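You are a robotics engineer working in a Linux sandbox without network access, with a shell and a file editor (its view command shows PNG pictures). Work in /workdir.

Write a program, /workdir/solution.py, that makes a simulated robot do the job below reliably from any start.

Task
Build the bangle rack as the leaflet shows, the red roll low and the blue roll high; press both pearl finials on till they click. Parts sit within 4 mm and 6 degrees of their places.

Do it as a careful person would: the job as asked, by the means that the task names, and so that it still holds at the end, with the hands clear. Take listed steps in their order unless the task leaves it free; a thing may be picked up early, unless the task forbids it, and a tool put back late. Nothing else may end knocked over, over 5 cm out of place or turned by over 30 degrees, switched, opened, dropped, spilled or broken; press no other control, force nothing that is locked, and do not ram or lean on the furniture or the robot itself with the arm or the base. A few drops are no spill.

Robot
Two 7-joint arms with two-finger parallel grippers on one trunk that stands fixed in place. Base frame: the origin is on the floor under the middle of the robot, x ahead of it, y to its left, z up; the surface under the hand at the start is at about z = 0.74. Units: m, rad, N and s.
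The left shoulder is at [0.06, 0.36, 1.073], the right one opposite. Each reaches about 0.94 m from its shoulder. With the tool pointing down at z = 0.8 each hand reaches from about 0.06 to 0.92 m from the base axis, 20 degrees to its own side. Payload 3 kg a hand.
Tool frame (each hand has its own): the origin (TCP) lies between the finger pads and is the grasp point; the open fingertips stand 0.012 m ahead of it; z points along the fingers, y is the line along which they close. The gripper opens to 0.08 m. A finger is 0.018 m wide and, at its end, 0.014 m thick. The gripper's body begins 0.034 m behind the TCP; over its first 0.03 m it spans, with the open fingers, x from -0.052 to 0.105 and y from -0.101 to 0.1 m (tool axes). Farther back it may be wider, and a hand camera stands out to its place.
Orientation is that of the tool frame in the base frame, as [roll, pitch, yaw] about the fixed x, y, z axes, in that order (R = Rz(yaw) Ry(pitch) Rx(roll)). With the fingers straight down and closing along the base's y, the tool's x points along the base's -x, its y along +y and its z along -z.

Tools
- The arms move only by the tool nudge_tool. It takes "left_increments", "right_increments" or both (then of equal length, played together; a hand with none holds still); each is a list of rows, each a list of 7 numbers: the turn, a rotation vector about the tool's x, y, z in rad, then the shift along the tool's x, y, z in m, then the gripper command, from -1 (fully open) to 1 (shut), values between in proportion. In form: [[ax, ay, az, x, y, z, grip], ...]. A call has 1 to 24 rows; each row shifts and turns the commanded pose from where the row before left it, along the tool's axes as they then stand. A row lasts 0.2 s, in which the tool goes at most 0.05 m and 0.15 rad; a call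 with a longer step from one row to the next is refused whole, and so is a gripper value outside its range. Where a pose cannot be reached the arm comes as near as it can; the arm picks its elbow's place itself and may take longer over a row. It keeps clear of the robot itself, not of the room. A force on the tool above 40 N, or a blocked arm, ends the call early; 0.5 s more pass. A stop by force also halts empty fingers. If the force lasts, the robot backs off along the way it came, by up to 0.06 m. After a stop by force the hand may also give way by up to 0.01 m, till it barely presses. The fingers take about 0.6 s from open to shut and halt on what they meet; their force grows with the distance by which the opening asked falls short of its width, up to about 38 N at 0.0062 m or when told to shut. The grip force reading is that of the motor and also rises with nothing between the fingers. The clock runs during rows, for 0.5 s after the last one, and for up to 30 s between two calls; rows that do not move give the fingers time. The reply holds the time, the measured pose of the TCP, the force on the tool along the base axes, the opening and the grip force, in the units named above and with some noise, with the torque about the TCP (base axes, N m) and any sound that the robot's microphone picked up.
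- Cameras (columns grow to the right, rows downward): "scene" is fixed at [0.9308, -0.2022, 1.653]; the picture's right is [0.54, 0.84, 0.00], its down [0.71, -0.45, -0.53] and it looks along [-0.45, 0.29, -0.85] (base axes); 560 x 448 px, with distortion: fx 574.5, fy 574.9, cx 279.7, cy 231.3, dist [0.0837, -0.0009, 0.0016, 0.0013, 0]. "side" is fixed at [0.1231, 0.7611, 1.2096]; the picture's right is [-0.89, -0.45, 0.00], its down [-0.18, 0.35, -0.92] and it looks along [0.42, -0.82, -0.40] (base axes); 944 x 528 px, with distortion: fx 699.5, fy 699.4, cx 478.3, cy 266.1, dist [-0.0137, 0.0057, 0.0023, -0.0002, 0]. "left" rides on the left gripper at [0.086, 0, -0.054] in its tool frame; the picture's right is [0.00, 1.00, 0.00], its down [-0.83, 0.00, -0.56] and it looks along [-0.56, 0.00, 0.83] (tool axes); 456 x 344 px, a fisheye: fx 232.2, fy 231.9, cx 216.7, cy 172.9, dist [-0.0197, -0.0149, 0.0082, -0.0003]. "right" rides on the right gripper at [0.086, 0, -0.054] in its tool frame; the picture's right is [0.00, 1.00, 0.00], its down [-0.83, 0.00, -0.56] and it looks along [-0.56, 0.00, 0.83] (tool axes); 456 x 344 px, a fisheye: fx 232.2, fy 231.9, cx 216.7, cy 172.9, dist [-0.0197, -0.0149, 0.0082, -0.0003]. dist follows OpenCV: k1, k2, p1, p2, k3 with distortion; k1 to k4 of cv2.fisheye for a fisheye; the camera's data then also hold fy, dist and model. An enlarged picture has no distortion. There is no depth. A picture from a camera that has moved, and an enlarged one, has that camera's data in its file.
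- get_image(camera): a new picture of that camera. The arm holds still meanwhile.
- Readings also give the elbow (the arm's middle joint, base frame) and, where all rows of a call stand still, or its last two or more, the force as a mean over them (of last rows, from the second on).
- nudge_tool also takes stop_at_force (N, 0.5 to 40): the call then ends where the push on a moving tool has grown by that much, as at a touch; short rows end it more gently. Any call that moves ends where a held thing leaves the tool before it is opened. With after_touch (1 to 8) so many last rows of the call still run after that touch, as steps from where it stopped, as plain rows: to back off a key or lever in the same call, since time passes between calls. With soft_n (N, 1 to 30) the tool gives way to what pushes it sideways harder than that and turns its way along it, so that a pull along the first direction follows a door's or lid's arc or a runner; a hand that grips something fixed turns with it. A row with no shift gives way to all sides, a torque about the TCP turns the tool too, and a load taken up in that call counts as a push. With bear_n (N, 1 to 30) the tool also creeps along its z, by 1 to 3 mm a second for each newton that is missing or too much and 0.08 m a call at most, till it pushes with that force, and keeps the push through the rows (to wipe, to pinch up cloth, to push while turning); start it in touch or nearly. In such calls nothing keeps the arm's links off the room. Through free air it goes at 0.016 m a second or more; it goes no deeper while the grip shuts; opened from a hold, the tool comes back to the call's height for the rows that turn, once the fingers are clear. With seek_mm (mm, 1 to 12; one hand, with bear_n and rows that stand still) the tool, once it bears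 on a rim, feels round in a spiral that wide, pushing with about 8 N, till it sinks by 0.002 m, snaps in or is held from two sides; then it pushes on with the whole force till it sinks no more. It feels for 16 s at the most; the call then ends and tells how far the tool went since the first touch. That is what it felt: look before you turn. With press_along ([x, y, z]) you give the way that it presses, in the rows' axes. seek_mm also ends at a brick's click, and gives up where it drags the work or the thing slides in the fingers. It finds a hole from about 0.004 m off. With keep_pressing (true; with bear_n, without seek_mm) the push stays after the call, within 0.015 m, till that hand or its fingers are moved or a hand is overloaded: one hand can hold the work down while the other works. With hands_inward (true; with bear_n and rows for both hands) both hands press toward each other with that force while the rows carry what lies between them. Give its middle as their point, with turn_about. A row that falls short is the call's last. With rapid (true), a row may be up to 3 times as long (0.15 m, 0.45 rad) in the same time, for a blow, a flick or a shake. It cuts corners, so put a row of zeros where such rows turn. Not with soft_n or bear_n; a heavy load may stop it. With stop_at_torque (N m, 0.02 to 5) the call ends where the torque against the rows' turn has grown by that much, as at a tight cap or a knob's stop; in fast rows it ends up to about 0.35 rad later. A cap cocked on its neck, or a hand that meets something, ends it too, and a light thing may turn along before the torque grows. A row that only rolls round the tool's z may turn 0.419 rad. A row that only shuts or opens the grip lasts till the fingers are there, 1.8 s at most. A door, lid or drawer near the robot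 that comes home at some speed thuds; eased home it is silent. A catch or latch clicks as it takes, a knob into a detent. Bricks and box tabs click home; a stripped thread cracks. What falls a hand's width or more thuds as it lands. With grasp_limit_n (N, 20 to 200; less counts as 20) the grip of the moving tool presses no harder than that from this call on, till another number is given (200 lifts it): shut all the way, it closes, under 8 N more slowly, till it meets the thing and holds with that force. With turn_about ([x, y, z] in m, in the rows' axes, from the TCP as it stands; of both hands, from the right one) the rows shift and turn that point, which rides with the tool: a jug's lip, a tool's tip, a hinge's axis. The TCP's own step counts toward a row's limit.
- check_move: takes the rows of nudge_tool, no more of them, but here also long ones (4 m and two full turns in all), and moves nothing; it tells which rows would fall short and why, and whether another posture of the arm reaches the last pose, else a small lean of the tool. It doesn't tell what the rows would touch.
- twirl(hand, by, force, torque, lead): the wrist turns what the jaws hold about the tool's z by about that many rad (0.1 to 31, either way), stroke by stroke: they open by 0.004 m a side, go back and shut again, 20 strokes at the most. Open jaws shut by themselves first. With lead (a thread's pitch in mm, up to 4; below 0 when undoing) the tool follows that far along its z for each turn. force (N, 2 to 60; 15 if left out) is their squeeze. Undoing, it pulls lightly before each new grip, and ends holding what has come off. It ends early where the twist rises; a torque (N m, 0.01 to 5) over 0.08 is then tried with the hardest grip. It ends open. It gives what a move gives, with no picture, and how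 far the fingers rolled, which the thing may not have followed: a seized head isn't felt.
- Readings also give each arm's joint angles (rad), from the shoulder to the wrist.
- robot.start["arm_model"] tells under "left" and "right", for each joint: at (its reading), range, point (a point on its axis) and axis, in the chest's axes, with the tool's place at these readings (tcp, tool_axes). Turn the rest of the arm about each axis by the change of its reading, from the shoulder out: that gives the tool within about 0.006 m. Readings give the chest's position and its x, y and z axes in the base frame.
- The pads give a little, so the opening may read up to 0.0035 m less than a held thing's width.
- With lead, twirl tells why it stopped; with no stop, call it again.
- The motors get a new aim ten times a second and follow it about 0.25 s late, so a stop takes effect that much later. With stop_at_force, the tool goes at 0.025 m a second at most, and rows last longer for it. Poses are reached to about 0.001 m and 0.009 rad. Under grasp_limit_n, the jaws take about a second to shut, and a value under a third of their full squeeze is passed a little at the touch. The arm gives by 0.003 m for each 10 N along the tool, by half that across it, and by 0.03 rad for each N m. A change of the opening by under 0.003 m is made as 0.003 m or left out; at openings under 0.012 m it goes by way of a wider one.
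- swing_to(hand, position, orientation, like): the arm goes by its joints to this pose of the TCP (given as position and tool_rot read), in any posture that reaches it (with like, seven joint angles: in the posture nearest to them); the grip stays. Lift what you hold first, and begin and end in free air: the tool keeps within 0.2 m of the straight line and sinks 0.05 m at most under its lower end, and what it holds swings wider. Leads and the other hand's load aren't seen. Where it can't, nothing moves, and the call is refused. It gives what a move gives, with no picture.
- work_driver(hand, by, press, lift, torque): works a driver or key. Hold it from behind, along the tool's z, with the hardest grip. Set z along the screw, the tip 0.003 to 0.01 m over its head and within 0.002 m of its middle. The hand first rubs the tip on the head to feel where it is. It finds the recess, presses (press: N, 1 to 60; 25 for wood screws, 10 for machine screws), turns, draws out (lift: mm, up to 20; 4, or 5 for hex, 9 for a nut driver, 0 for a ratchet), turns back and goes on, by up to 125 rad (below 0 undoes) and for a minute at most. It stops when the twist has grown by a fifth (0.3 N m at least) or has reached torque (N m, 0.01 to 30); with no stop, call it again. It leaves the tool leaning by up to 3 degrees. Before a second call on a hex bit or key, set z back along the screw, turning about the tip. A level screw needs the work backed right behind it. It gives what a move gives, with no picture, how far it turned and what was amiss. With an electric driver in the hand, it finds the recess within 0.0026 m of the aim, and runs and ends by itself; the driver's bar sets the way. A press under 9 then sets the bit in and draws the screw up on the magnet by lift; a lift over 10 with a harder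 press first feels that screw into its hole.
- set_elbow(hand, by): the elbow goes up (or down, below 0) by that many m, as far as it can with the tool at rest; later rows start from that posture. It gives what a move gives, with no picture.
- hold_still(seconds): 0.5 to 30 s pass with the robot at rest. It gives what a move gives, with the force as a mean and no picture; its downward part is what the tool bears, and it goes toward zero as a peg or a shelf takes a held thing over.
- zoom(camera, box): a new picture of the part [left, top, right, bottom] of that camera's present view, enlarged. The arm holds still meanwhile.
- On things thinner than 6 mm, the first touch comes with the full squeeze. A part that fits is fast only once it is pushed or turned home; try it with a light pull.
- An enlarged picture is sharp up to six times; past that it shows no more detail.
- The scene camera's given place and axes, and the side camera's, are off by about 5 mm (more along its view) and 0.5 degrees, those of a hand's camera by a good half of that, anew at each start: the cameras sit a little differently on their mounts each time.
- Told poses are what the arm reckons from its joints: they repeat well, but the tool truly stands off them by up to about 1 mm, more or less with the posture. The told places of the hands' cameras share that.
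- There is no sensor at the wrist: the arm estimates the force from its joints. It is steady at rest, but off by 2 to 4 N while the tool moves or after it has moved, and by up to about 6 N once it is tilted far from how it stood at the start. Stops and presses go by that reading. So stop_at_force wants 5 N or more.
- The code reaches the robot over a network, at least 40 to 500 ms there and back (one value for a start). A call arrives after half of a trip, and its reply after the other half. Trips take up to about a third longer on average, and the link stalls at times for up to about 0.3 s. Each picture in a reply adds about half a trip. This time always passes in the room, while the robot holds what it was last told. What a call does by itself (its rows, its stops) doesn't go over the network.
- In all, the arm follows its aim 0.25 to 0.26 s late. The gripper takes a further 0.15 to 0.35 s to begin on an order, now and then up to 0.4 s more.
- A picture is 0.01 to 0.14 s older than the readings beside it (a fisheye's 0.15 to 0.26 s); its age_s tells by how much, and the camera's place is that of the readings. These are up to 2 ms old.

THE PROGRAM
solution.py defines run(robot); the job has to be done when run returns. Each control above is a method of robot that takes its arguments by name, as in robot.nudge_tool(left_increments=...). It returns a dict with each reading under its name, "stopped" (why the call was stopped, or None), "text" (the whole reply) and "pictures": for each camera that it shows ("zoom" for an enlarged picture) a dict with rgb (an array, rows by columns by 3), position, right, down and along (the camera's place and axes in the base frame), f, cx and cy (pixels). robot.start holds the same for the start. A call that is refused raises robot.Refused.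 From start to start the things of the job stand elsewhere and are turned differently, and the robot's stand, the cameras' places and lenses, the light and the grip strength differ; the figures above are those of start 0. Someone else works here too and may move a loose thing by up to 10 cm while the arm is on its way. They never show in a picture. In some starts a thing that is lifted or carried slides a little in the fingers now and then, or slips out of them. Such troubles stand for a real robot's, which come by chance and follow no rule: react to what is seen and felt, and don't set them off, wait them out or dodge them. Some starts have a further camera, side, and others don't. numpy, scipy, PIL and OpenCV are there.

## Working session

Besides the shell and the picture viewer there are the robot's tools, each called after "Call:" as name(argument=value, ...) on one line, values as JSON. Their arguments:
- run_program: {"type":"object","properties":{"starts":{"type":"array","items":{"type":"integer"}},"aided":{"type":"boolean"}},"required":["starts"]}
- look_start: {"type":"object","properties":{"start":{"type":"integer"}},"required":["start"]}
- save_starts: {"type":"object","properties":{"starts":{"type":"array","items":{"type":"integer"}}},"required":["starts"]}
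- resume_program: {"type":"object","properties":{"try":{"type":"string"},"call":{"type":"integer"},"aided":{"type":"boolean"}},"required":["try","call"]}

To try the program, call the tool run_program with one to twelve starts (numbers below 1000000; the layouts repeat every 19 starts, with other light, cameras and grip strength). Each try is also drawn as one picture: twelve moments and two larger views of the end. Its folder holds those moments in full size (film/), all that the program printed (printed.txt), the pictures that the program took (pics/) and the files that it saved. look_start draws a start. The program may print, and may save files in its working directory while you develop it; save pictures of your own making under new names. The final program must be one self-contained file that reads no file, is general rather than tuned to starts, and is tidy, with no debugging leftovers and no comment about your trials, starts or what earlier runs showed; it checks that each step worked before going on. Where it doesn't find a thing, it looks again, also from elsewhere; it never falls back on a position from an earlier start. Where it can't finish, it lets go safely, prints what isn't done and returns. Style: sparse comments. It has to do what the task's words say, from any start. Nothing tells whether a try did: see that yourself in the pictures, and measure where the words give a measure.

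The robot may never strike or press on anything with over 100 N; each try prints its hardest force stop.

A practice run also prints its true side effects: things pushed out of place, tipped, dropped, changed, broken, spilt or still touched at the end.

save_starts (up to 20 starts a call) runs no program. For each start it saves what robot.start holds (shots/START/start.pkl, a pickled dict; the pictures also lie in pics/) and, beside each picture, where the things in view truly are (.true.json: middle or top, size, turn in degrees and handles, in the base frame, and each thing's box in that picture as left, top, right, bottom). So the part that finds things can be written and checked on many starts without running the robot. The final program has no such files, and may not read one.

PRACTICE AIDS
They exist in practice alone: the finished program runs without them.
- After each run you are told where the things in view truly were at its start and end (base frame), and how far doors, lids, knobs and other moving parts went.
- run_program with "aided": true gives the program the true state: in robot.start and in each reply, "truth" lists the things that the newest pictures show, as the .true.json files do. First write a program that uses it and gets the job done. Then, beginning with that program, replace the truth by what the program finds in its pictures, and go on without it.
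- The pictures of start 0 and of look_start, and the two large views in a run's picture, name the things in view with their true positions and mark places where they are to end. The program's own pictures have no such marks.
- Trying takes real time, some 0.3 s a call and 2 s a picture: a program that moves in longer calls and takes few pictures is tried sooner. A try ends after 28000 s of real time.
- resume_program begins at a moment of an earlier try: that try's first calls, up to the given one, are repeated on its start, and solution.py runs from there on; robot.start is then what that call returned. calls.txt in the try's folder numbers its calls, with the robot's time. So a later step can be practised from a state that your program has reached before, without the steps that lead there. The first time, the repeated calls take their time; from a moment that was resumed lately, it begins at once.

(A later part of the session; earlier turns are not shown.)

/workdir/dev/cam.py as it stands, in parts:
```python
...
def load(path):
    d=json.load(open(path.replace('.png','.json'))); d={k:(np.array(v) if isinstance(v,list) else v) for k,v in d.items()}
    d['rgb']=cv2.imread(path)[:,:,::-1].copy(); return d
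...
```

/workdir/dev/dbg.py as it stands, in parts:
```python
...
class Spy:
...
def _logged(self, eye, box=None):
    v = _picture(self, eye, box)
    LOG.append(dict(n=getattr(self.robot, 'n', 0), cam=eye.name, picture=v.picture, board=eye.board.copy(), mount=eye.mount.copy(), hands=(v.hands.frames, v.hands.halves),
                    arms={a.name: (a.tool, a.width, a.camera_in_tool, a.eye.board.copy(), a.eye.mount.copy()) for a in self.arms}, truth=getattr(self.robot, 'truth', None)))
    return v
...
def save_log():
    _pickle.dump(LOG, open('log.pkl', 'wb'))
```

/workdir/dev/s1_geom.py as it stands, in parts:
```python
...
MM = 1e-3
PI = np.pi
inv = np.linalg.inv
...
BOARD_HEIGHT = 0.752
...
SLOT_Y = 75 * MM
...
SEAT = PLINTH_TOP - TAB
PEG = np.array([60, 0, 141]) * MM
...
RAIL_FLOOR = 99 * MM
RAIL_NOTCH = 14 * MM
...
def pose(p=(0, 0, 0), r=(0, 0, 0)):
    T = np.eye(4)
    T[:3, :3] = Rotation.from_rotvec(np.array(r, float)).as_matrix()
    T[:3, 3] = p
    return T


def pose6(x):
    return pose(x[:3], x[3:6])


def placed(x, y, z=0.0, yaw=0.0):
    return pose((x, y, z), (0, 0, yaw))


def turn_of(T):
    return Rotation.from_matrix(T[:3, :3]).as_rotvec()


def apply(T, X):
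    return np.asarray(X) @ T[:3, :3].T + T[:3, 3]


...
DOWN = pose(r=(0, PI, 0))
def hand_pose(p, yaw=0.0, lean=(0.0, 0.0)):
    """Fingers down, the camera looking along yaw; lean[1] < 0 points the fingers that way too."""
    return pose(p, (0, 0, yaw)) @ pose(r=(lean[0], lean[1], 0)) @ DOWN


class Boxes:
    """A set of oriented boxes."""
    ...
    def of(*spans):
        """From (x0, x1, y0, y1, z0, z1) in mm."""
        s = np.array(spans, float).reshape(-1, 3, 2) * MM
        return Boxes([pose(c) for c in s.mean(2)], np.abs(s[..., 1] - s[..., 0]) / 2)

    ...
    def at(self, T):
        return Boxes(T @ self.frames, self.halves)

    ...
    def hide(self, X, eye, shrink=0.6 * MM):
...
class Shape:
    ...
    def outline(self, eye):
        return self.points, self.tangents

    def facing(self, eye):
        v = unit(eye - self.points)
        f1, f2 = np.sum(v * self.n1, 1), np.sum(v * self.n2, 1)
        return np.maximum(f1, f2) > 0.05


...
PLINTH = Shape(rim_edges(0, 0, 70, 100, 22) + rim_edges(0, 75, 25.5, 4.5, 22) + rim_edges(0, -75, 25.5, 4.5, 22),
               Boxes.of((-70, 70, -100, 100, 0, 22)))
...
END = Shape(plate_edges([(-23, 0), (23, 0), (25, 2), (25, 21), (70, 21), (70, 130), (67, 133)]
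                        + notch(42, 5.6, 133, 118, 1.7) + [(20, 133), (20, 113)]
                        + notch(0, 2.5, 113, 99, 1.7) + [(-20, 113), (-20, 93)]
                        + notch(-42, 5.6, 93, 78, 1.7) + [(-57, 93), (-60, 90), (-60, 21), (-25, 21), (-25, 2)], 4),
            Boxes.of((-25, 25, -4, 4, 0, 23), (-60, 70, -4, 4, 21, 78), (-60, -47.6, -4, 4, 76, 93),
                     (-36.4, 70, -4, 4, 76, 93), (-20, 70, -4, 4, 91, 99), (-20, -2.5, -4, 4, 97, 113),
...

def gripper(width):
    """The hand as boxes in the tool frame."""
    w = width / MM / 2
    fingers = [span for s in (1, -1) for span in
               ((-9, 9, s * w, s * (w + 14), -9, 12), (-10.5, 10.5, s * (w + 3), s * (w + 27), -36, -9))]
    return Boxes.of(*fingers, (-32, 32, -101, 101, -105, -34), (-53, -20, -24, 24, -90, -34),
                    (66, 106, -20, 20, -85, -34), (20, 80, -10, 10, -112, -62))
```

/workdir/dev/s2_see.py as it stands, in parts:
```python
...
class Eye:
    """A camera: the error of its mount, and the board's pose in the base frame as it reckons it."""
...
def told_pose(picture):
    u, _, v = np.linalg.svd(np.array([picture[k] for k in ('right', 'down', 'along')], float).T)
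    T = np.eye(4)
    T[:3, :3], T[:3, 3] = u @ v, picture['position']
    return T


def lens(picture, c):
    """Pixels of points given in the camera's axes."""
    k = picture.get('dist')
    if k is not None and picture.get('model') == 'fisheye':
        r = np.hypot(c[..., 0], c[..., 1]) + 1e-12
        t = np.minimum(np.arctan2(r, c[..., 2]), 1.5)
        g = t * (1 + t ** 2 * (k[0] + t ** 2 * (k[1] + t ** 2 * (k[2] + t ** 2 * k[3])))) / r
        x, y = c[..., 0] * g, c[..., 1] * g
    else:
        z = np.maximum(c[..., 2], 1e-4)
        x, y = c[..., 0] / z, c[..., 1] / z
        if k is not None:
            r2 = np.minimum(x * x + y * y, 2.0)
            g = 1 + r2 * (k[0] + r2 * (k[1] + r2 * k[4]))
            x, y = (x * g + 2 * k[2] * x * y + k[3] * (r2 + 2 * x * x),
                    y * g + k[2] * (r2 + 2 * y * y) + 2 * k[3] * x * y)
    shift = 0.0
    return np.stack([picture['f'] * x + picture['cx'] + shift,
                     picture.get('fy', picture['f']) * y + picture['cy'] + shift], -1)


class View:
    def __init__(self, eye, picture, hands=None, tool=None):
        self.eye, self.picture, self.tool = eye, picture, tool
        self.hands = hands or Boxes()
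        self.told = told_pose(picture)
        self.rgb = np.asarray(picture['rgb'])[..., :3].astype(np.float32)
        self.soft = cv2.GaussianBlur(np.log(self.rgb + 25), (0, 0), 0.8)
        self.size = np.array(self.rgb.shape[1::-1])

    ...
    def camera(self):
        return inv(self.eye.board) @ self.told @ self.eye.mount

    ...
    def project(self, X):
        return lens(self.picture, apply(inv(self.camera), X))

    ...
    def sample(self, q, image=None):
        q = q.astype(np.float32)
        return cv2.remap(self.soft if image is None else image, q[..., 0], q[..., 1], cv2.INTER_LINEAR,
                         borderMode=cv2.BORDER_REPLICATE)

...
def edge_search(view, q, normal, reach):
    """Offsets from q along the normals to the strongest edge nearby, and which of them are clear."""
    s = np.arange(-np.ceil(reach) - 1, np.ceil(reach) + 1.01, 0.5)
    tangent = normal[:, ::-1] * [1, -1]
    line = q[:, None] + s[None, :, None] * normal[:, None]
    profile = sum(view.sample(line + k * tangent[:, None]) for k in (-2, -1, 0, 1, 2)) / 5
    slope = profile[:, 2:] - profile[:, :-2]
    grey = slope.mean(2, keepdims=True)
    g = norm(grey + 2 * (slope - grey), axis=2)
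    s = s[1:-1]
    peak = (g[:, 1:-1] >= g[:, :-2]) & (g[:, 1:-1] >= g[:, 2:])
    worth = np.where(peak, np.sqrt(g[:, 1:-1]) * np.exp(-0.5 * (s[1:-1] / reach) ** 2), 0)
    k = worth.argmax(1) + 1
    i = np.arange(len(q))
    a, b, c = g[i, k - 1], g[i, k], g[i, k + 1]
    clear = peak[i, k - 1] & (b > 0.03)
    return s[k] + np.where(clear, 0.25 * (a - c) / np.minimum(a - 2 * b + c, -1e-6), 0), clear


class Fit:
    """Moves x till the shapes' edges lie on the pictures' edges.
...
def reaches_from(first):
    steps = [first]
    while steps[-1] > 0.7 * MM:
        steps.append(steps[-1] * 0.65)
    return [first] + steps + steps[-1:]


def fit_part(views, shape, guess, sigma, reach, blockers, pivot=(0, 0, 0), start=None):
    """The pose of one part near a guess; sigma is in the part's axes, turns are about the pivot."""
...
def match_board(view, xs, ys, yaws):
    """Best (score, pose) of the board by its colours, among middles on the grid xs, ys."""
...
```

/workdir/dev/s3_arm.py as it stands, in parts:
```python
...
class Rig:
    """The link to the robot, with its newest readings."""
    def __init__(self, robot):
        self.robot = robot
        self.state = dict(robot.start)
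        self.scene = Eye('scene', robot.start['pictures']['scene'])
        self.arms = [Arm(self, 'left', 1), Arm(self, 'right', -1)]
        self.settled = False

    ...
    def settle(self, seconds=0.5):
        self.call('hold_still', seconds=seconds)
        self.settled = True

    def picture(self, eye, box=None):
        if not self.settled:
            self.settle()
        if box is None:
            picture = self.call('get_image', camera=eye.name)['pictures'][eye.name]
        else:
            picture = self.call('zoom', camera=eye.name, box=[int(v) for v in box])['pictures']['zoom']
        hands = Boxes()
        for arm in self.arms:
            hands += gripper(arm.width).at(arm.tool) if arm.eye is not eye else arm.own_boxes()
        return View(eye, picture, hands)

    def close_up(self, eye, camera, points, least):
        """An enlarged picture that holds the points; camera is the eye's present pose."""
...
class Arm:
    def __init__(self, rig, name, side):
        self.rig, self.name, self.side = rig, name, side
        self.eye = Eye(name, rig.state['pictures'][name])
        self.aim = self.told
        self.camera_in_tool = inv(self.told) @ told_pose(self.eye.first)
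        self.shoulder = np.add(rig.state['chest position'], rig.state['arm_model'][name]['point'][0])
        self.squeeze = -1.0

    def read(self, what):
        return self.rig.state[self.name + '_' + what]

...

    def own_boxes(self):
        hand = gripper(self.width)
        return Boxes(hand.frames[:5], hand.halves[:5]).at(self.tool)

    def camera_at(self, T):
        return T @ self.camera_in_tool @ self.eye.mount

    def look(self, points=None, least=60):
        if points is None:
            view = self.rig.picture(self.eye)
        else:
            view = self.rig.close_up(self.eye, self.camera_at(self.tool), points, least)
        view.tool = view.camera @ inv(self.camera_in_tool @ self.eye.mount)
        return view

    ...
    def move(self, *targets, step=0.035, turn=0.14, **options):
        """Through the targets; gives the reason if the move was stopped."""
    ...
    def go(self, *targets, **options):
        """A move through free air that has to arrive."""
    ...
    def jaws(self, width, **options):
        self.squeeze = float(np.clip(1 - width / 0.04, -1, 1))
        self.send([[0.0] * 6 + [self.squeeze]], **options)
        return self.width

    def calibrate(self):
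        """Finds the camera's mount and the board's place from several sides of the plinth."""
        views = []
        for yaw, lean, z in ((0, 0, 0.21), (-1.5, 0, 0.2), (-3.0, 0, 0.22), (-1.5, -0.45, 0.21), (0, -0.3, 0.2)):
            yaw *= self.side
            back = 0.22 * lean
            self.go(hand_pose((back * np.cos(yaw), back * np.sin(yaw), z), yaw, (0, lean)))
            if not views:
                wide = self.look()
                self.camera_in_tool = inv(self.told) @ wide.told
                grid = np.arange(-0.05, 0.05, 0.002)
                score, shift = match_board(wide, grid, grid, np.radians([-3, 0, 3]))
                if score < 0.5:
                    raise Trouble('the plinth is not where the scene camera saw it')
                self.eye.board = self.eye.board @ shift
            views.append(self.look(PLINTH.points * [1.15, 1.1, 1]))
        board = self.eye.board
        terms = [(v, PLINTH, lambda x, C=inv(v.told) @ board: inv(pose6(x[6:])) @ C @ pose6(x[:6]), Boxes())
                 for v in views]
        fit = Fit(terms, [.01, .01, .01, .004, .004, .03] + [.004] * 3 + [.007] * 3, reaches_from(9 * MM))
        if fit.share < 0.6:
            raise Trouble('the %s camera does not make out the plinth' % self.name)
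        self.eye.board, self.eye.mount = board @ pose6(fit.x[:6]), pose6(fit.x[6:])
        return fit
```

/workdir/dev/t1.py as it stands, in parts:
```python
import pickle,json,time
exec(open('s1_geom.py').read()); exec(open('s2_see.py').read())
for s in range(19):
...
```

```bash
cd /workdir/dev; cat > lib.py <<'E'
import pickle,json,time,glob,sys
for _f in sorted(glob.glob('/workdir/dev/s[0-9]_*.py')): exec(compile(open(_f).read(),_f,'exec'))
np.set_printoptions(suppress=True,linewidth=200)
def fmt(T): return '%s %s' % (np.round(T[:3, 3] * 1e3, 1), np.round(turn_of(T) * 1e3))
def log_of(run): return pickle.load(open(glob.glob(f'/workdir/runs/{run}*/log.pkl')[0],'rb'))
def view_of(l,eye=None):
    if eye is None:
        eye=Eye(l['cam'],None); eye.board=l['board']; eye.mount=l['mount']
    v=View(eye,l['picture'],Boxes(*l['hands']))
    if l['cam'] in l['arms']: v.tool=v.camera@inv(l['arms'][l['cam']][2]@eye.mount)
    return v
def sheet(ims,cols,name='/workdir/dev/v.png',size=None):
    ims=[np.clip(i,0,255).astype(np.uint8) for i in ims]
    if size: ims=[cv2.resize(i,(int(i.shape[1]*size/i.shape[0]),size),interpolation=cv2.INTER_AREA) for i in ims]
    h=max(i.shape[0] for i in ims); w=max(i.shape[1] for i in ims)
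    ims=[np.pad(i,((0,h-i.shape[0]),(0,w-i.shape[1]),(0,0))) for i in ims]
    while len(ims)%cols: ims.append(ims[0]*0)
    cv2.imwrite(name,np.vstack([np.hstack(ims[i:i+cols]) for i in range(0,len(ims),cols)])[:,:,::-1])
def draw(v,items,up=1):
    im=cv2.resize(v.rgb.astype(np.uint8),None,fx=up,fy=up,interpolation=cv2.INTER_CUBIC)
    for sh,T in items:
        eye=apply(inv(T),v.place); P=sh.outline(eye)[0]; P=P[sh.facing(eye)&~sh.boxes.hide(P,eye)]
        for q in v.project(apply(T,P)):
            if abs(q).max()<3000: cv2.circle(im,tuple(np.round(((q+0.5)*up-0.5)*16).astype(int)),16,(0,255,0),-1,cv2.LINE_AA,4)
    return im
E
cat > t2.py <<'E'
exec(open('lib.py').read())
for run in ('006_start0','006_start8'):
  for l in log_of(run):
    tool,w,cit,b,m=l['arms'][l['cam']]
    told=b@tool; c=told_pose(l['picture'])
    D=inv(told)@c
    d=D[:3,3]-[0.086,0,-0.0535]
    print(l['cam'],np.round(d*1e3,1),np.round(told[:3,:3]@d*1e3,1),np.round(turn_of(D)*1e3))
E
python3 t2.py
```

```text
left [ 1.3 -0.2 -0.3] [-1.3 -0.2  0.3] [-470. -466. 1520.]
left [ 1.3 -0.2 -0.3] [-1.3 -0.2  0.3] [-470. -466. 1520.]
left [ 0.2 -0.9  0. ] [-0.9  0.1 -0. ] [-465. -465. 1520.]
left [-0.5 -0.   0.4] [-0.5 -0.  -0.4] [-467. -469. 1518.]
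left [ 0.4 -1.  -0.1] [-1.   0.3 -0.1] [-467. -465. 1519.]
left [ 1.2 -0.1 -0.4] [-1.3 -0.1  0. ] [-470. -466. 1520.]
right [ 0.3 -0.9 -0.2] [-0.3 -0.9  0.2] [-470. -465. 1520.]
right [ 0.2 -0.9 -0.2] [-0.2 -0.9  0.2] [-470. -465. 1520.]
right [ 1.1 -0.2 -0.1] [ 0.1 -1.1  0.1] [-469. -470. 1517.]
right [ 0.4  0.7 -0.2] [ 0.3 -0.8  0.2] [-467. -470. 1518.]
right [ 0.9 -0.  -0.7] [-0.1 -1.2  0.2] [-469. -468. 1520.]
right [ 0.1 -0.9  0.1] [-0.2 -0.9 -0.1] [-469. -466. 1520.]
left [0.3 1.  0.3] [-0.3  1.  -0.3] [-467. -469. 1518.]
left [0.3 1.  0.3] [-0.3  1.  -0.3] [-467. -469. 1518.]
left [1.1 0.2 0.1] [ 0.1  1.1 -0.1] [-468. -468. 1519.]
left [ 0.2 -1.1  0.2] [ 0.   1.1 -0.2] [-467. -467. 1519.]
left [ 1.4  0.2 -0.5] [ 0.1  1.5 -0.2] [-468. -467. 1520.]
left [0.5 1.3 0.2] [-0.4  1.3 -0.3] [-468. -468. 1519.]
right [ 0.9 -0.  -0.2] [-0.9 -0.   0.2] [-467. -468. 1519.]
right [ 0.9 -0.  -0.2] [-0.9 -0.   0.2] [-467. -468. 1519.]
right [ 0.1  0.9 -0.3] [-0.9 -0.   0.3] [-467. -467. 1520.]
right [-0.6  0.1  0.1] [-0.6  0.  -0.1] [-468. -467. 1520.]
right [ 0.6  1.  -0.2] [-1.  -0.6 -0.1] [-468. -468. 1519.]
right [ 1.3 -0.  -0.1] [-1.3  0.  -0.3] [-468. -468. 1519.]
```

```bash
cd /workdir/dev; cat > t3.py <<'E'
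exec(open('lib.py').read())
NOM=np.eye(4); NOM[:3,3]=[0.086,0,-0.0535]; a=np.arcsin(0.5624); NOM[:3,:3]=np.array([[0,1,0],[-np.cos(a),0,-np.sin(a)],[-np.sin(a),0,np.cos(a)]]).T
sets=[]
L=pickle.load(open('../runs/005_start0/log.pkl','rb')); S=[]
for p in L:
    if p['box'] is None: continue
    T=np.eye(4); T[:3,:3]=Rotation.from_euler('xyz',p['state']['left_tool_rot']).as_matrix(); T[:3,3]=p['state']['left_position']
    S.append((p,T))
sets.append(('005',S,placed(0.538,0.04,0.752)))
for run,c in (('006_start0',(0.538,0.04)),('006_start4',(0.438,0.04)),('006_start8',(0.638,-0.06)),('006_start17',(0.638,0.04))):
    L=log_of(run)
    for h in ('left','right'):
        sets.append((run+h,[(l['picture'],l['arms'][h][3]@l['arms'][h][0]) for l in L if l['cam']==h and 'dist' not in l['picture']],placed(*c,0.752)))
for name,S,board in sets:
  for mode in ('cam','tool'):
    for sh in ((0,-0.25,-0.5) if name=='005' else (-0.5,)):
        eye=Eye('x',None); eye.board=board; views=[]
        for p,T in S:
            p=dict(p); p['cx']+=sh; p['cy']+=sh
            v=View(eye,p)
            if mode=='tool': v.told=T@NOM
            views.append(v)
        terms = [(v, PLINTH, lambda x, C=inv(v.told) @ board: inv(pose6(x[6:])) @ C @ pose6(x[:6]), Boxes()) for v in views]
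        f = Fit(terms, [.01, .01, .01, .004, .004, .03] + [.004] * 3 + [.007] * 3, reaches_from(9 * MM))
        print(name,mode,sh,np.round(f.x*1e3,1),round(f.share,2),round(np.median(abs(f.rest))*1e3,3))
E
python3 t3.py
```

```text
005 cam 0 [-1.9  1.8 -0.2  0.6  5.7  0.8 -0.1  2.2  4.6 -1.3 -1.1  2.1] 0.87 0.169
005 cam -0.25 [-1.9  1.8 -0.2  0.6  5.2  0.9 -0.2  2.2  4.7 -0.9 -1.1  2. ] 0.87 0.165
005 cam -0.5 [-1.9  1.8 -0.1  0.6  4.9  1.2 -0.3  2.1  4.7 -0.8 -1.   1.9] 0.87 0.164
005 tool 0 [-0.8  1.5  0.3  0.4  5.6 -0.5  0.   2.6  4.2 -0.3 -1.3  2.1] 0.85 0.188
005 tool -0.25 [-0.8  1.5  0.3  0.4  5.5 -0.2 -0.1  2.6  4.3  0.2 -1.3  2. ] 0.85 0.178
005 tool -0.5 [-0.8  1.5  0.3  0.7  5.5  0.2 -0.2  2.6  4.3  0.8 -1.3  1.7] 0.84 0.179
006_start0left cam -0.5 [-1.9  1.9  0.9  1.3  4.3 -1.9  1.1  2.6  4.  -0.8 -6.7  1.7] 0.9 0.159
006_start0left tool -0.5 [-0.9  1.3  1.2  0.4  4.6 -0.3  0.4  3.1  3.8  1.6 -3.4  0.7] 0.92 0.176
006_start0right cam -0.5 [-0.3 -0.1  0.1  1.7  2.6  3.1 -0.4 -1.5  2.7 -2.6 -3.3 -3.4] 0.96 0.116
006_start0right tool -0.5 [-0.3  0.1 -0.1  1.2  1.3  1.3 -0.9 -2.   2.4 -3.6 -2.1 -1.4] 0.95 0.13
006_start4left cam -0.5 [ 0.5 -0.3 -2.1 -1.  -0.8 -7.3 -1.7 -1.5 -0.8 -5.5 -2.9  6.1] 0.96 0.138
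006_start4left tool -0.5 [-0.1  0.3 -0.2 -0.1  1.7 -3.1 -1.6  0.3 -1.9 -2.7 -2.7  2.8] 0.98 0.127
006_start4right cam -0.5 [ 1.1  1.1 -0.7  0.4 -0.3  4.1 -1.1 -0.3 -3.7  2.   1.7 -2.9] 0.91 0.138
006_start4right tool -0.5 [ 0.1  0.4 -0.9  1.4 -0.9 -0.8  0.8 -1.6 -4.1 -1.1 -6.1 -0.8] 0.91 0.138
006_start8left cam -0.5 [-0.4  0.1 -0.4  0.1  0.8 10.1 -0.8 -0.3  2.2 -3.6  5.3 -4. ] 0.97 0.129
006_start8left tool -0.5 [-0.5 -0.8  0.7  0.3  1.4  3.4 -0.3  0.1  1.4 -3.4  2.2  1.2] 0.97 0.12
006_start8right cam -0.5 [-1.5 -0.  -1.   0.1  0.  -6.2  4.1 -1.6  1.6  0.9  0.9  5.1] 0.86 0.18
006_start8right tool -0.5 [-0.6  0.   0.1  0.4  0.  -3.7  4.3 -1.3  0.6  0.3  1.3  2.3] 0.84 0.167
006_start17left cam -0.5 [ 0.6  0.9 -0.5  0.1 -0.8  5.8 -1.4 -2.2 -1.7 -2.3  2.   1.8] 0.81 0.161
006_start17left tool -0.5 [-0.4  0.   0.3 -0.9  1.5  6.2 -1.2 -1.7 -2.7 -2.   1.1  1. ] 0.83 0.194
006_start17right cam -0.5 [-0.1  0.7 -0.3  0.  -0.9 -4.  -2.   2.1  0.9 -0.4 -1.3  3.2] 0.95 0.123
006_start17right tool -0.5 [ 0.1  0.1  0.3  0.2  0.5 -2.3 -2.5  2.3  0.1 -1.3  0.5  2.9] 0.95 0.127
```

```bash
cd /workdir/dev; python3 - <<'E'
import re
s=open('s2_see.py').read()
s=s.replace("""    def __init__(self, eye, picture, hands=None, tool=None):
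        self.eye, self.picture, self.tool = eye, picture, tool
        self.hands = hands or Boxes()
        self.told = told_pose(picture)
""","""    def __init__(self, eye, picture, hands=None, told=None):
        self.eye, self.picture = eye, picture
        self.hands = hands or Boxes()
        self.told = told_pose(picture) if told is None else told
""")
s=s.replace("cv2.GaussianBlur(np.log(self.rgb + 25), (0, 0), 0.8)","cv2.GaussianBlur(self.rgb, (0, 0), 0.8)")
s=s.replace("""    slope = profile[:, 2:] - profile[:, :-2]
""","""    slope = (profile[:, 2:] - profile[:, :-2]) / (profile.mean(1, keepdims=True) + 25)
""")
s=s.replace("""    shift = 0.0
    return np.stack([picture['f'] * x + picture['cx'] + shift,
                     picture.get('fy', picture['f']) * y + picture['cy'] + shift], -1)""","""    return np.stack([picture['f'] * x + picture['cx'], picture.get('fy', picture['f']) * y + picture['cy']], -1)""")
open('s2_see.py','w').write(s)
s=open('s3_arm.py').read()
s=s.replace("""        hands = Boxes()
        for arm in self.arms:
            hands += gripper(arm.width).at(arm.tool) if arm.eye is not eye else arm.own_boxes()
        return View(eye, picture, hands)""","""        hands, told = Boxes(), None
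        for arm in self.arms:
            if arm.eye is eye:
                told = arm.told @ arm.camera_in_tool
            hands += gripper(arm.width, camera=arm.eye is not eye).at(arm.tool)
        return View(eye, picture, hands, told)""")
s=s.replace("""    def own_boxes(self):
        hand = gripper(self.width)
        return Boxes(hand.frames[:5], hand.halves[:5]).at(self.tool)

""","")
s=s.replace("""            view = self.rig.picture(self.eye)
        else:
            view = self.rig.close_up(self.eye, self.camera_at(self.tool), points, least)
        view.tool = view.camera @ inv(self.camera_in_tool @ self.eye.mount)
        return view""","""            return self.rig.picture(self.eye)
        return self.rig.close_up(self.eye, self.camera_at(self.tool), points, least)""")
s=s.replace("""                wide = self.look()
                self.camera_in_tool = inv(self.told) @ wide.told
""","").replace("match_board(wide, grid","match_board(self.look(), grid")
s=s.replace("""        for yaw, lean, z in ((0, 0, 0.21), (-1.5, 0, 0.2), (-3.0, 0, 0.22), (-1.5, -0.45, 0.21), (0, -0.3, 0.2)):
            yaw *= self.side
            back = 0.22 * lean
            self.go(hand_pose((back * np.cos(yaw), back * np.sin(yaw), z), yaw, (0, lean)))
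""","""        for x, y, z, yaw, lean in ((0, 0.06, 0.2, 0, 0), (0, -0.06, 0.2, 0, 0), (-0.03, 0, 0.21, -3.0, 0),
                                   (-0.03, 0, 0.2, -1.5, 0), (0, 0.1, 0.21, -1.5, -0.5)):
            self.go(hand_pose((x, y * self.side, z), yaw * self.side, (0, lean)))
""")
open('s3_arm.py','w').write(s)
s=open('s1_geom.py').read()
s=s.replace("def gripper(width):","def gripper(width, camera=True):")
s=s.replace("""    return Boxes.of(*fingers, (-32, 32, -101, 101, -105, -34), (-53, -20, -24, 24, -90, -34),
                    (66, 106, -20, 20, -85, -34), (20, 80, -10, 10, -112, -62))""","""    mount = [(66, 106, -20, 20, -85, -34), (20, 80, -10, 10, -112, -62)] if camera else []
    return Boxes.of(*fingers, (-32, 32, -101, 101, -105, -34), (-53, -20, -24, 24, -90, -34), *mount)""")
open('s1_geom.py','w').write(s)
s=open('dbg.py').read()
s=s.replace("picture=v.picture,","picture=v.picture, told=v.told,")
open('dbg.py','w').write(s)
s=open('lib.py').read()
s=s.replace("Boxes(*l['hands']))","Boxes(*l['hands']),l.get('told'))").replace("    if l['cam'] in l['arms']: v.tool=v.camera@inv(l['arms'][l['cam']][2]@eye.mount)\n","")
open('lib.py','w').write(s)
E
cat > e4.py <<'E'
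def find_board(rig):
    e=rig.scene; e.board=placed(0,0,BOARD_HEIGHT); v=View(e,e.first)
    sc,T=match_board(v,np.arange(0.3,0.8,0.004),np.arange(-0.3,0.3,0.004),np.radians(np.arange(-40,41,4)))
    e.board=e.board@T
    for a in rig.arms: a.eye.board=e.board.copy()
def park(a):
    a.go(inv(a.eye.board)@hand_pose((0.38,0.45*a.side,1.07)))
def st(a,tag,ref=None):
    print(tag,a.rig.robot.n,fmt(a.tool@inv(DOWN)),'F',a.force,'w',a.width,a.read('gripper_force'))
def up(T,z): return pose((0,0,z))@T
def tr(robot,P,name):
    return [(np.round((np.array(t['centre'])-P)*1e3).tolist(),t['yaw'],t['tilt']) for t in robot.truth if name in t['name']]
def run(robot):
  try:
    robot=Spy(robot); rig=Rig(robot); find_board(rig)
    P=np.array([t for t in robot.truth if t['name']=='rack plinth'][0]['centre'])-[0,0,0.011]
    T0=robot.truth
    for a in rig.arms: park(a)
    for a in rig.arms:
        f=a.calibrate()
        print(a.name,'board',fmt(pose(-P)@a.eye.board),'mount',fmt(a.eye.mount),'share',round(f.share,2),'med',round(np.median(abs(f.rest))*1e3,3))
        park(a)
    L,R=rig.arms
    for a,o,E in ((L,R,placed(0.04,0.15)),(R,L,placed(0.04,-0.15,0,PI))):
        H=hand_pose((0.010,0,0.111))
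        a.jaws(0.03)
        a.go(up(E@H,0.09)); a.go(up(E@H,0.03)); print(a.move(E@H,stop_at_force=6)); st(a,'at')
        a.jaws(0); st(a,'shut')
        a.look(apply(E,END.points))
        a.go(up(E@H,0.06),step=0.015); st(a,'up')
        S=placed(0,SLOT_Y*a.side,SEAT)
        a.go(up(S@H,0.06),step=0.02,turn=0.1); a.go(up(S@H,0.026),step=0.015); rig.settle(); st(a,'over')
        a.look(apply(up(S,0.026),END.points))
        if a is L:
            o.go(hand_pose((0,-0.06,0.12),PI/2,(0,-0.5)))
            o.look(apply(up(S,0.026),END.points)); o.look(apply(up(S,0.026),[[-0.03,0,0.03],[0.03,0,-0.01]]))
            o.look(apply(a.tool,[[0,0,0.015],[0.11,0,-0.1],[-0.06,0,0]])); o.look(apply(up(S,0.026),[PEG]),40)
            park(o)
        print(a.move(up(S@H,-0.004),stop_at_force=10)); st(a,'in'); print(tr(robot,P,'end'))
        a.jaws(0.03); st(a,'open'); a.go(up(S@H,0.1)); a.look(); print(tr(robot,P,'end'))
        park(a)
    a=L; E=placed(-0.11,0,0,-PI/2); H=hand_pose((0,0,0.021))
    a.jaws(0.02); a.go(up(E@H,0.18)); a.go(up(E@H,0.03)); print(a.move(E@H,stop_at_force=6)); st(a,'at')
    a.jaws(0); st(a,'shut'); a.look(); a.go(up(E@H,0.14),step=0.02)
    S=placed(0,0,SEAT+RAIL_FLOOR-RAIL_NOTCH,-PI/2)
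    a.go(up(S@H,0.055),step=0.02); a.go(up(S@H,0.033),step=0.02); st(a,'over'); a.look()
    R.go(hand_pose((-0.19,-0.06,0.13),0.3,(0,-0.7))); R.look(apply(a.tool,[[0,0.04,0.015],[0,-0.04,-0.04]])); R.look(); park(R)
    print(a.move(up(S@H,-0.004),stop_at_force=10)); st(a,'in'); 
    a.jaws(0.02); a.go(up(S@H,0.1)); a.look(); print(tr(robot,P,'rail'),tr(robot,P,'end'))
    park(a)
  finally:
    save_log()
E
cat s1_geom.py s2_see.py s3_arm.py dbg.py e4.py > ../solution.py
```

```text
(no output)
```

Call:
run_program(starts=[0], aided=true)

```text
start 0: the program ran to its end; ended at 173 s after 111 calls; force stops 0; side effects: none; picture: runs/007_start0/film.png
truly, at the start (base frame, m): rack end middle [0.583, 0.19, 0.822], turned -90.0 degrees; rack end middle [0.573, -0.11, 0.822], turned 90.0 degrees; tie rail middle [0.428, 0.04, 0.766], turned -90.0 degrees; bangle roll middle [0.508, 0.275, 0.771], turned -15.0 degrees; bangle roll middle [0.541, -0.255, 0.765], turned -95.0 degrees; pearl finial middle [0.387, 0.033, 0.748], turned 174.0 degrees; pearl finial middle [0.403, -0.006, 0.76], turned -99.0 degrees; rack plinth middle [0.538, 0.04, 0.763], turned -90.0 degrees; grey work board middle [0.538, 0.04, 0.755], turned -90.0 degrees; bangle rack leaflet middle [0.843, 0.131, 0.873], turned -89.0 degrees
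truly, at the end (base frame, m): rack end middle [0.542, 0.115, 0.826], turned -90.0 degrees; rack end middle [0.542, -0.035, 0.826], turned -90.0 degrees; tie rail middle [0.537, 0.04, 0.855], turned -90.0 degrees; bangle roll middle [0.508, 0.276, 0.771], turned -14.0 degrees; bangle roll middle [0.537, -0.255, 0.765], turned -94.0 degrees; pearl finial middle [0.387, 0.033, 0.748], turned 174.0 degrees; pearl finial middle [0.402, -0.006, 0.76], turned -99.0 degrees
the force on the tool changed by as much as was asked; the commanded pose now lies on the row's line, as far along as the tool got
in 59 [  9.8  74.3 113.2] [ 2.  4. -2.] F [-0.6  0.   0.9] w 0.0076 37.4
[([5.0, 75.0, 75.0], -90.0, 0), ([35.0, -150.0, 70.0], 90.0, 0)]
open 60 [  9.8  74.3 113.2] [ 0.  4. -2.] F [-0.6 -0.3  0.8] w 0.0295 0.1
[([5.0, 75.0, 74.0], -90.0, 0), ([35.0, -150.0, 70.0], 90.0, 0)]
None
at 69 [  28.4 -149.4  112.5] [    4.    -9. -3137.] F [-0.2 -0.2  0.2] w 0.0298 0.0
shut 70 [  28.4 -149.5  112.5] [    4.    -5. -3138.] F [ 0.  -0.3  0. ] w 0.0075 38.0
up 75 [  30.3 -149.6  171.3] [-7.000e+00 -1.000e+00 -3.138e+03] F [-1.6  1.1 -0.9] w 0.0075 37.9
over 79 [  9.9 -74.8 137.5] [4. 2. 4.] F [ 0.6  0.3 -1.2] w 0.0075 38.3
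   #81 nudge_tool stopped in row 1 (right hand): the force on the tool changed by as much as was asked; the commanded pose now lies on the row's line, as far along as the tool got ["stopped in row 1 (right hand): the force on the tool changed by as much as was asked; the commanded pose now lies on the row's line, as far along as the tool got"]
stopped in row 1 (right hand): the force on the tool changed by as much as was asked; the commanded pose now lies on the row's line, as far along as the tool got
in 81 [ 10.6 -74.8 116.5] [ 4. -4.  3.] F [0.  1.1 1.7] w 0.0075 37.2
[([5.0, 75.0, 74.0], -90.0, 0), ([4.0, -75.0, 75.0], -90.0, 0)]
open 82 [  9.7 -74.4 116.4] [1. 3. 1.] F [-0.5 -0.5  0.5] w 0.0304 0.0
[([5.0, 75.0, 74.0], -90.0, 0), ([4.0, -75.0, 74.0], -90.0, 0)]
None
at 92 [-111.1   -0.7   21.5] [   -2.     2. -1570.] F [-0.5  1.7 -0.6] w 0.0196 0.1
shut 93 [-110.4   -0.3   21.7] [-0.000e+00  1.000e+00 -1.569e+03] F [2.4 0.9 0.3] w 0.0034 37.9
over 98 [ -1.1  -1.4 140. ] [-3.00e+00  1.00e+00 -1.57e+03] F [0.4 0.5 0.1] w 0.0034 37.9
   #106 nudge_tool stopped in row 2 (left hand): the force on the tool changed by as much as was asked; the commanded pose now lies on the row's line, as far along as the tool got ["stopped in row 2 (left hand): the force on the tool changed by as much as was asked; the commanded pose now lies on the row's line, as far along as the tool got"]
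stopped in row 2 (left hand): the force on the tool changed by as much as was asked; the commanded pose now lies on the row's line, as far along as the tool got
in 106 [ -0.5  -1.4 110.8] [-3.000e+00  1.000e+00 -1.571e+03] F [0.7 0.4 0.6] w 0.0034 37.8
[([-1.0, 0.0, 103.0], -90.0, 0)] [([4.0, 75.0, 74.0], -90.0, 0), ([4.0, -75.0, 74.0], -90.0, 0)]
```

```bash
cd /workdir/dev; head -12 ../runs/007_start0/printed.txt | cut -c1-200; cat > t4.py <<'E'
exec(open('lib.py').read())
L=log_of('007')
print([(i,l['n'],l['cam']) for i,l in enumerate(L)][12:])
sheet([L[i]['picture']['rgb'] for i in (13,14,15,16,17,21,24,25)],4,size=456)
E
python3 t4.py
```

```text
left board [-0.8  1.4  1.3] [-2.  3.  1.] mount [0.5 3.7 3.9] [-2. -4. -1.] share 0.98 med 0.145
right board [-0.2  0.2 -0.8] [-0.  1.  0.] mount [ 0.9 -2.3  2.9] [-5. -8. -2.] share 0.94 med 0.128
None
at 43 [ 49.5 149.4 109.4] [ 4.  2. -1.] F [ 0.8  0.8 -0.8] w 0.0303 0.0
shut 44 [ 49.6 149.4 109.5] [ 4.  2. -1.] F [ 0.8  0.9 -0.8] w 0.0076 38.5
up 47 [ 50.  150.2 169.6] [ 4.  3. -1.] F [ 0.4 -0.1 -1.6] w 0.0076 37.5
over 50 [  9.7  74.5 136.8] [ 0.  6. -2.] F [ 0.8  0.2 -1.3] w 0.0076 37.7
   #59 nudge_tool stopped in row 1 (left hand): the force on the tool changed by as much as was asked; the commanded pose now lies on the row's line, as far along as the tool got ["stopped in row 1 (l
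stopped in row 1 (left hand): the force on the tool changed by as much as was asked; the commanded pose now lies on the row's line, as far along as the tool got
in 59 [  9.8  74.3 113.2] [ 2.  4. -2.] F [-0.6  0.   0.9] w 0.0076 37.4
[([5.0, 75.0, 75.0], -90.0, 0), ([35.0, -150.0, 70.0], 90.0, 0)]
open 60 [  9.8  74.3 113.2] [ 0.  4. -2.] F [-0.6 -0.3  0.8] w 0.0295 0.1
[(12, 46, 'left'), (13, 51, 'left'), (14, 54, 'right'), (15, 55, 'right'), (16, 56, 'right'), (17, 57, 'right'), (18, 63, 'left'), (19, 72, 'right'), (20, 80, 'right'), (21, 85, 'right'), (22, 95, 'left'), (23, 100, 'left'), (24, 103, 'right'), (25, 104, 'right'), (26, 110, 'left')]
```

View /workdir/dev/v.png

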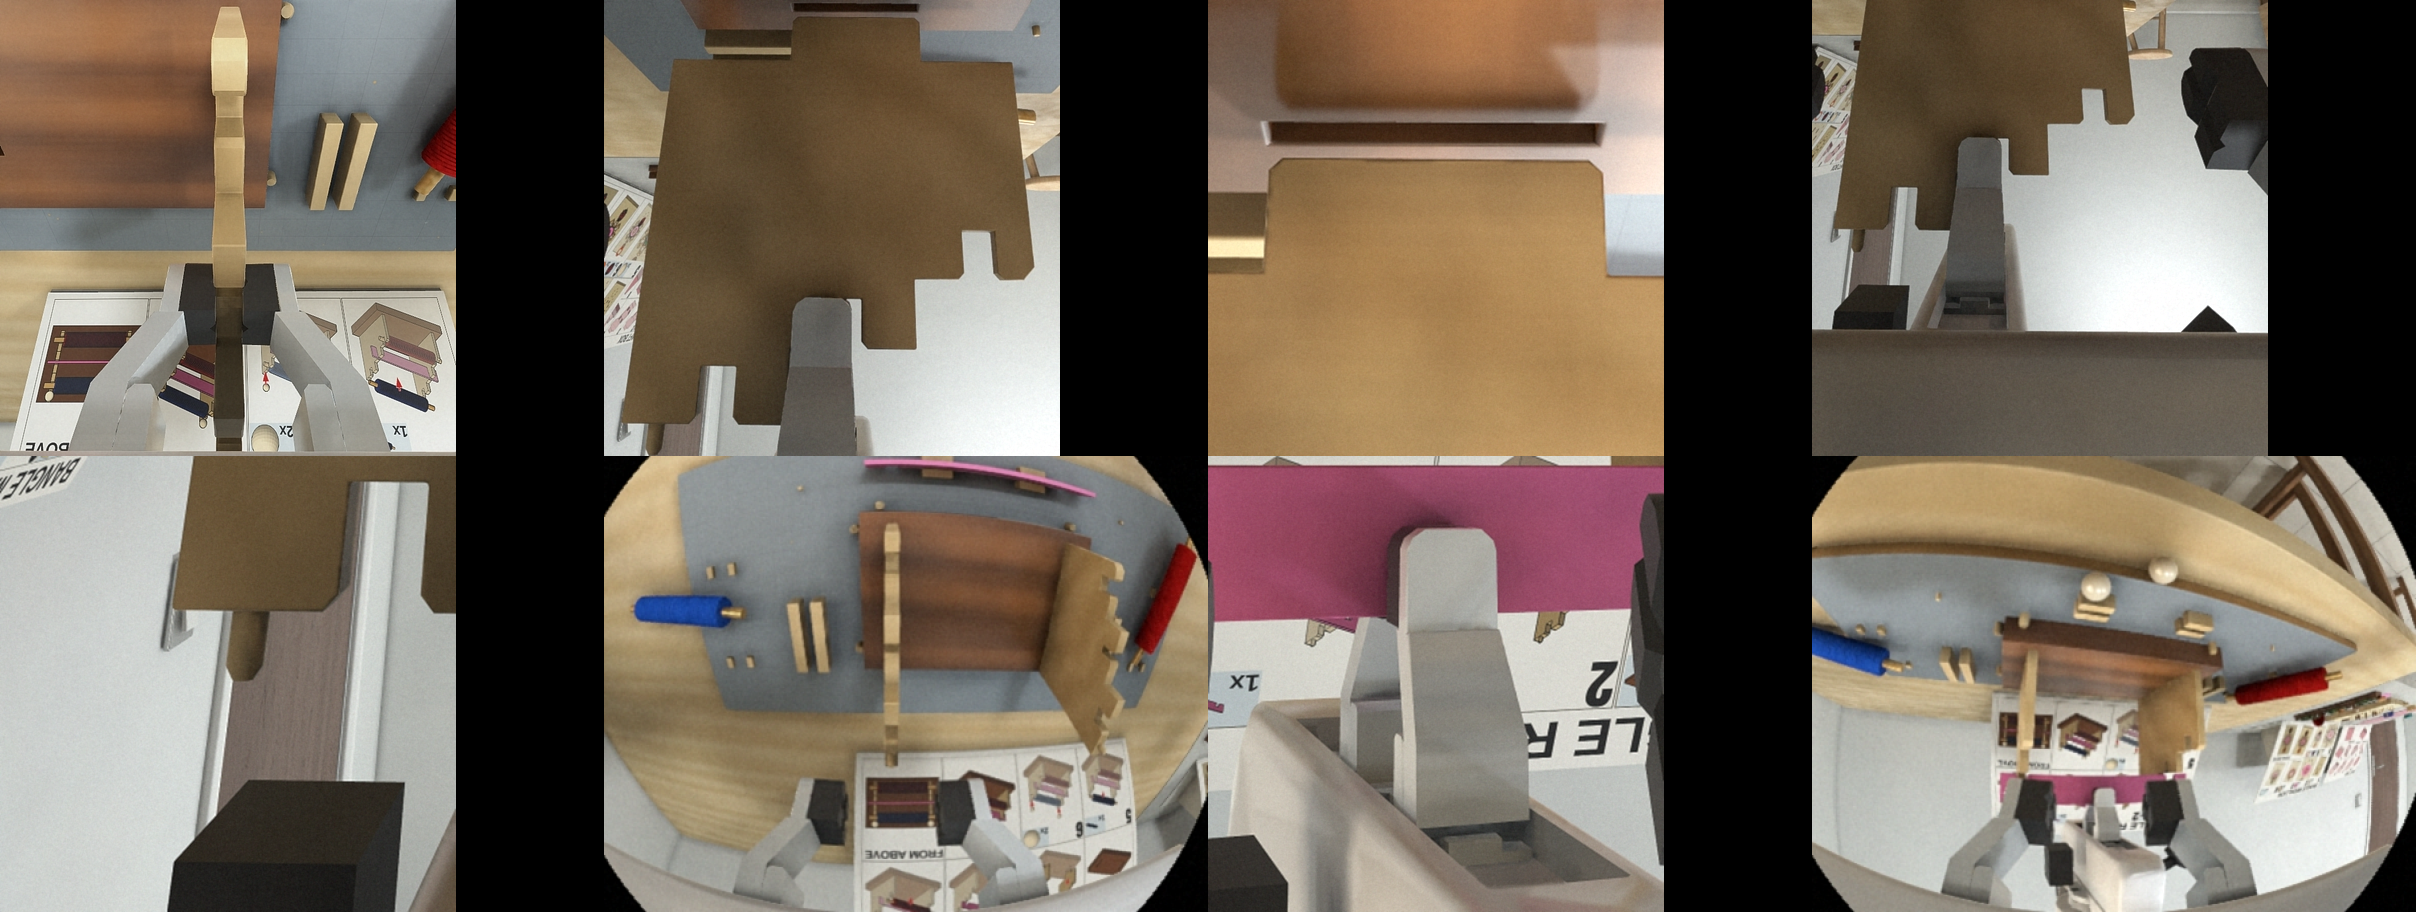

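```bash
cd /workdir/dev; cat > t5.py <<'E'
exec(open('lib.py').read())
L=log_of('007')
vs=[view_of(L[i]) for i in (14,15,16,17)]
E=L[14]['arms']['left'][0]@inv(hand_pose((0.0096,0,0.1095)))
f=fit_part(vs,END,E,[.003,.001,.003,.005,.02,.005],0.003,Boxes(),pivot=(0,0,0.1))
print(fmt(E),fmt(f.pose),f.share)
def rect(v,T,xr,zr,y,res=0.1):
    a=np.arange(*xr,res); b=np.arange(zr[1],zr[0],-res); A,B=np.meshgrid(a,b)
    im=v.sample(v.project(apply(T,np.stack([A,A*0+y,B],-1)*MM)),v.rgb).clip(0,255).astype(np.uint8)
    for g in range(int(np.ceil(xr[0]/5))*5,xr[1],5):
        x=int((g-xr[0])/res); im[::3,x]=(0,0,255); cv2.putText(im,str(g),(x+2,12),0,0.4,(255,255,0))
    for g in range(int(np.ceil(zr[0]/5))*5+5,zr[1],5):
        yy=int((zr[1]-g)/res); im[yy,::3]=(0,0,255); cv2.putText(im,str(g),(2,yy-2),0,0.4,(255,255,0))
    return im
sheet([rect(vs[1],f.pose,(-32,32),(-6,26),-4),rect(vs[3],f.pose,(28,92),(112,144),-4),rect(vs[3],f.pose,(28,92),(112,144),0),rect(vs[0],f.pose,(-66,10),(72,120),-4,0.15)],2)
E
python3 t5.py
```

```text
[-0.6 74.5 27.4] [ 0.  6. -2.] [-0.4 75.3 28.3] [ 1.  4. -2.] 0.8457142857142858
```

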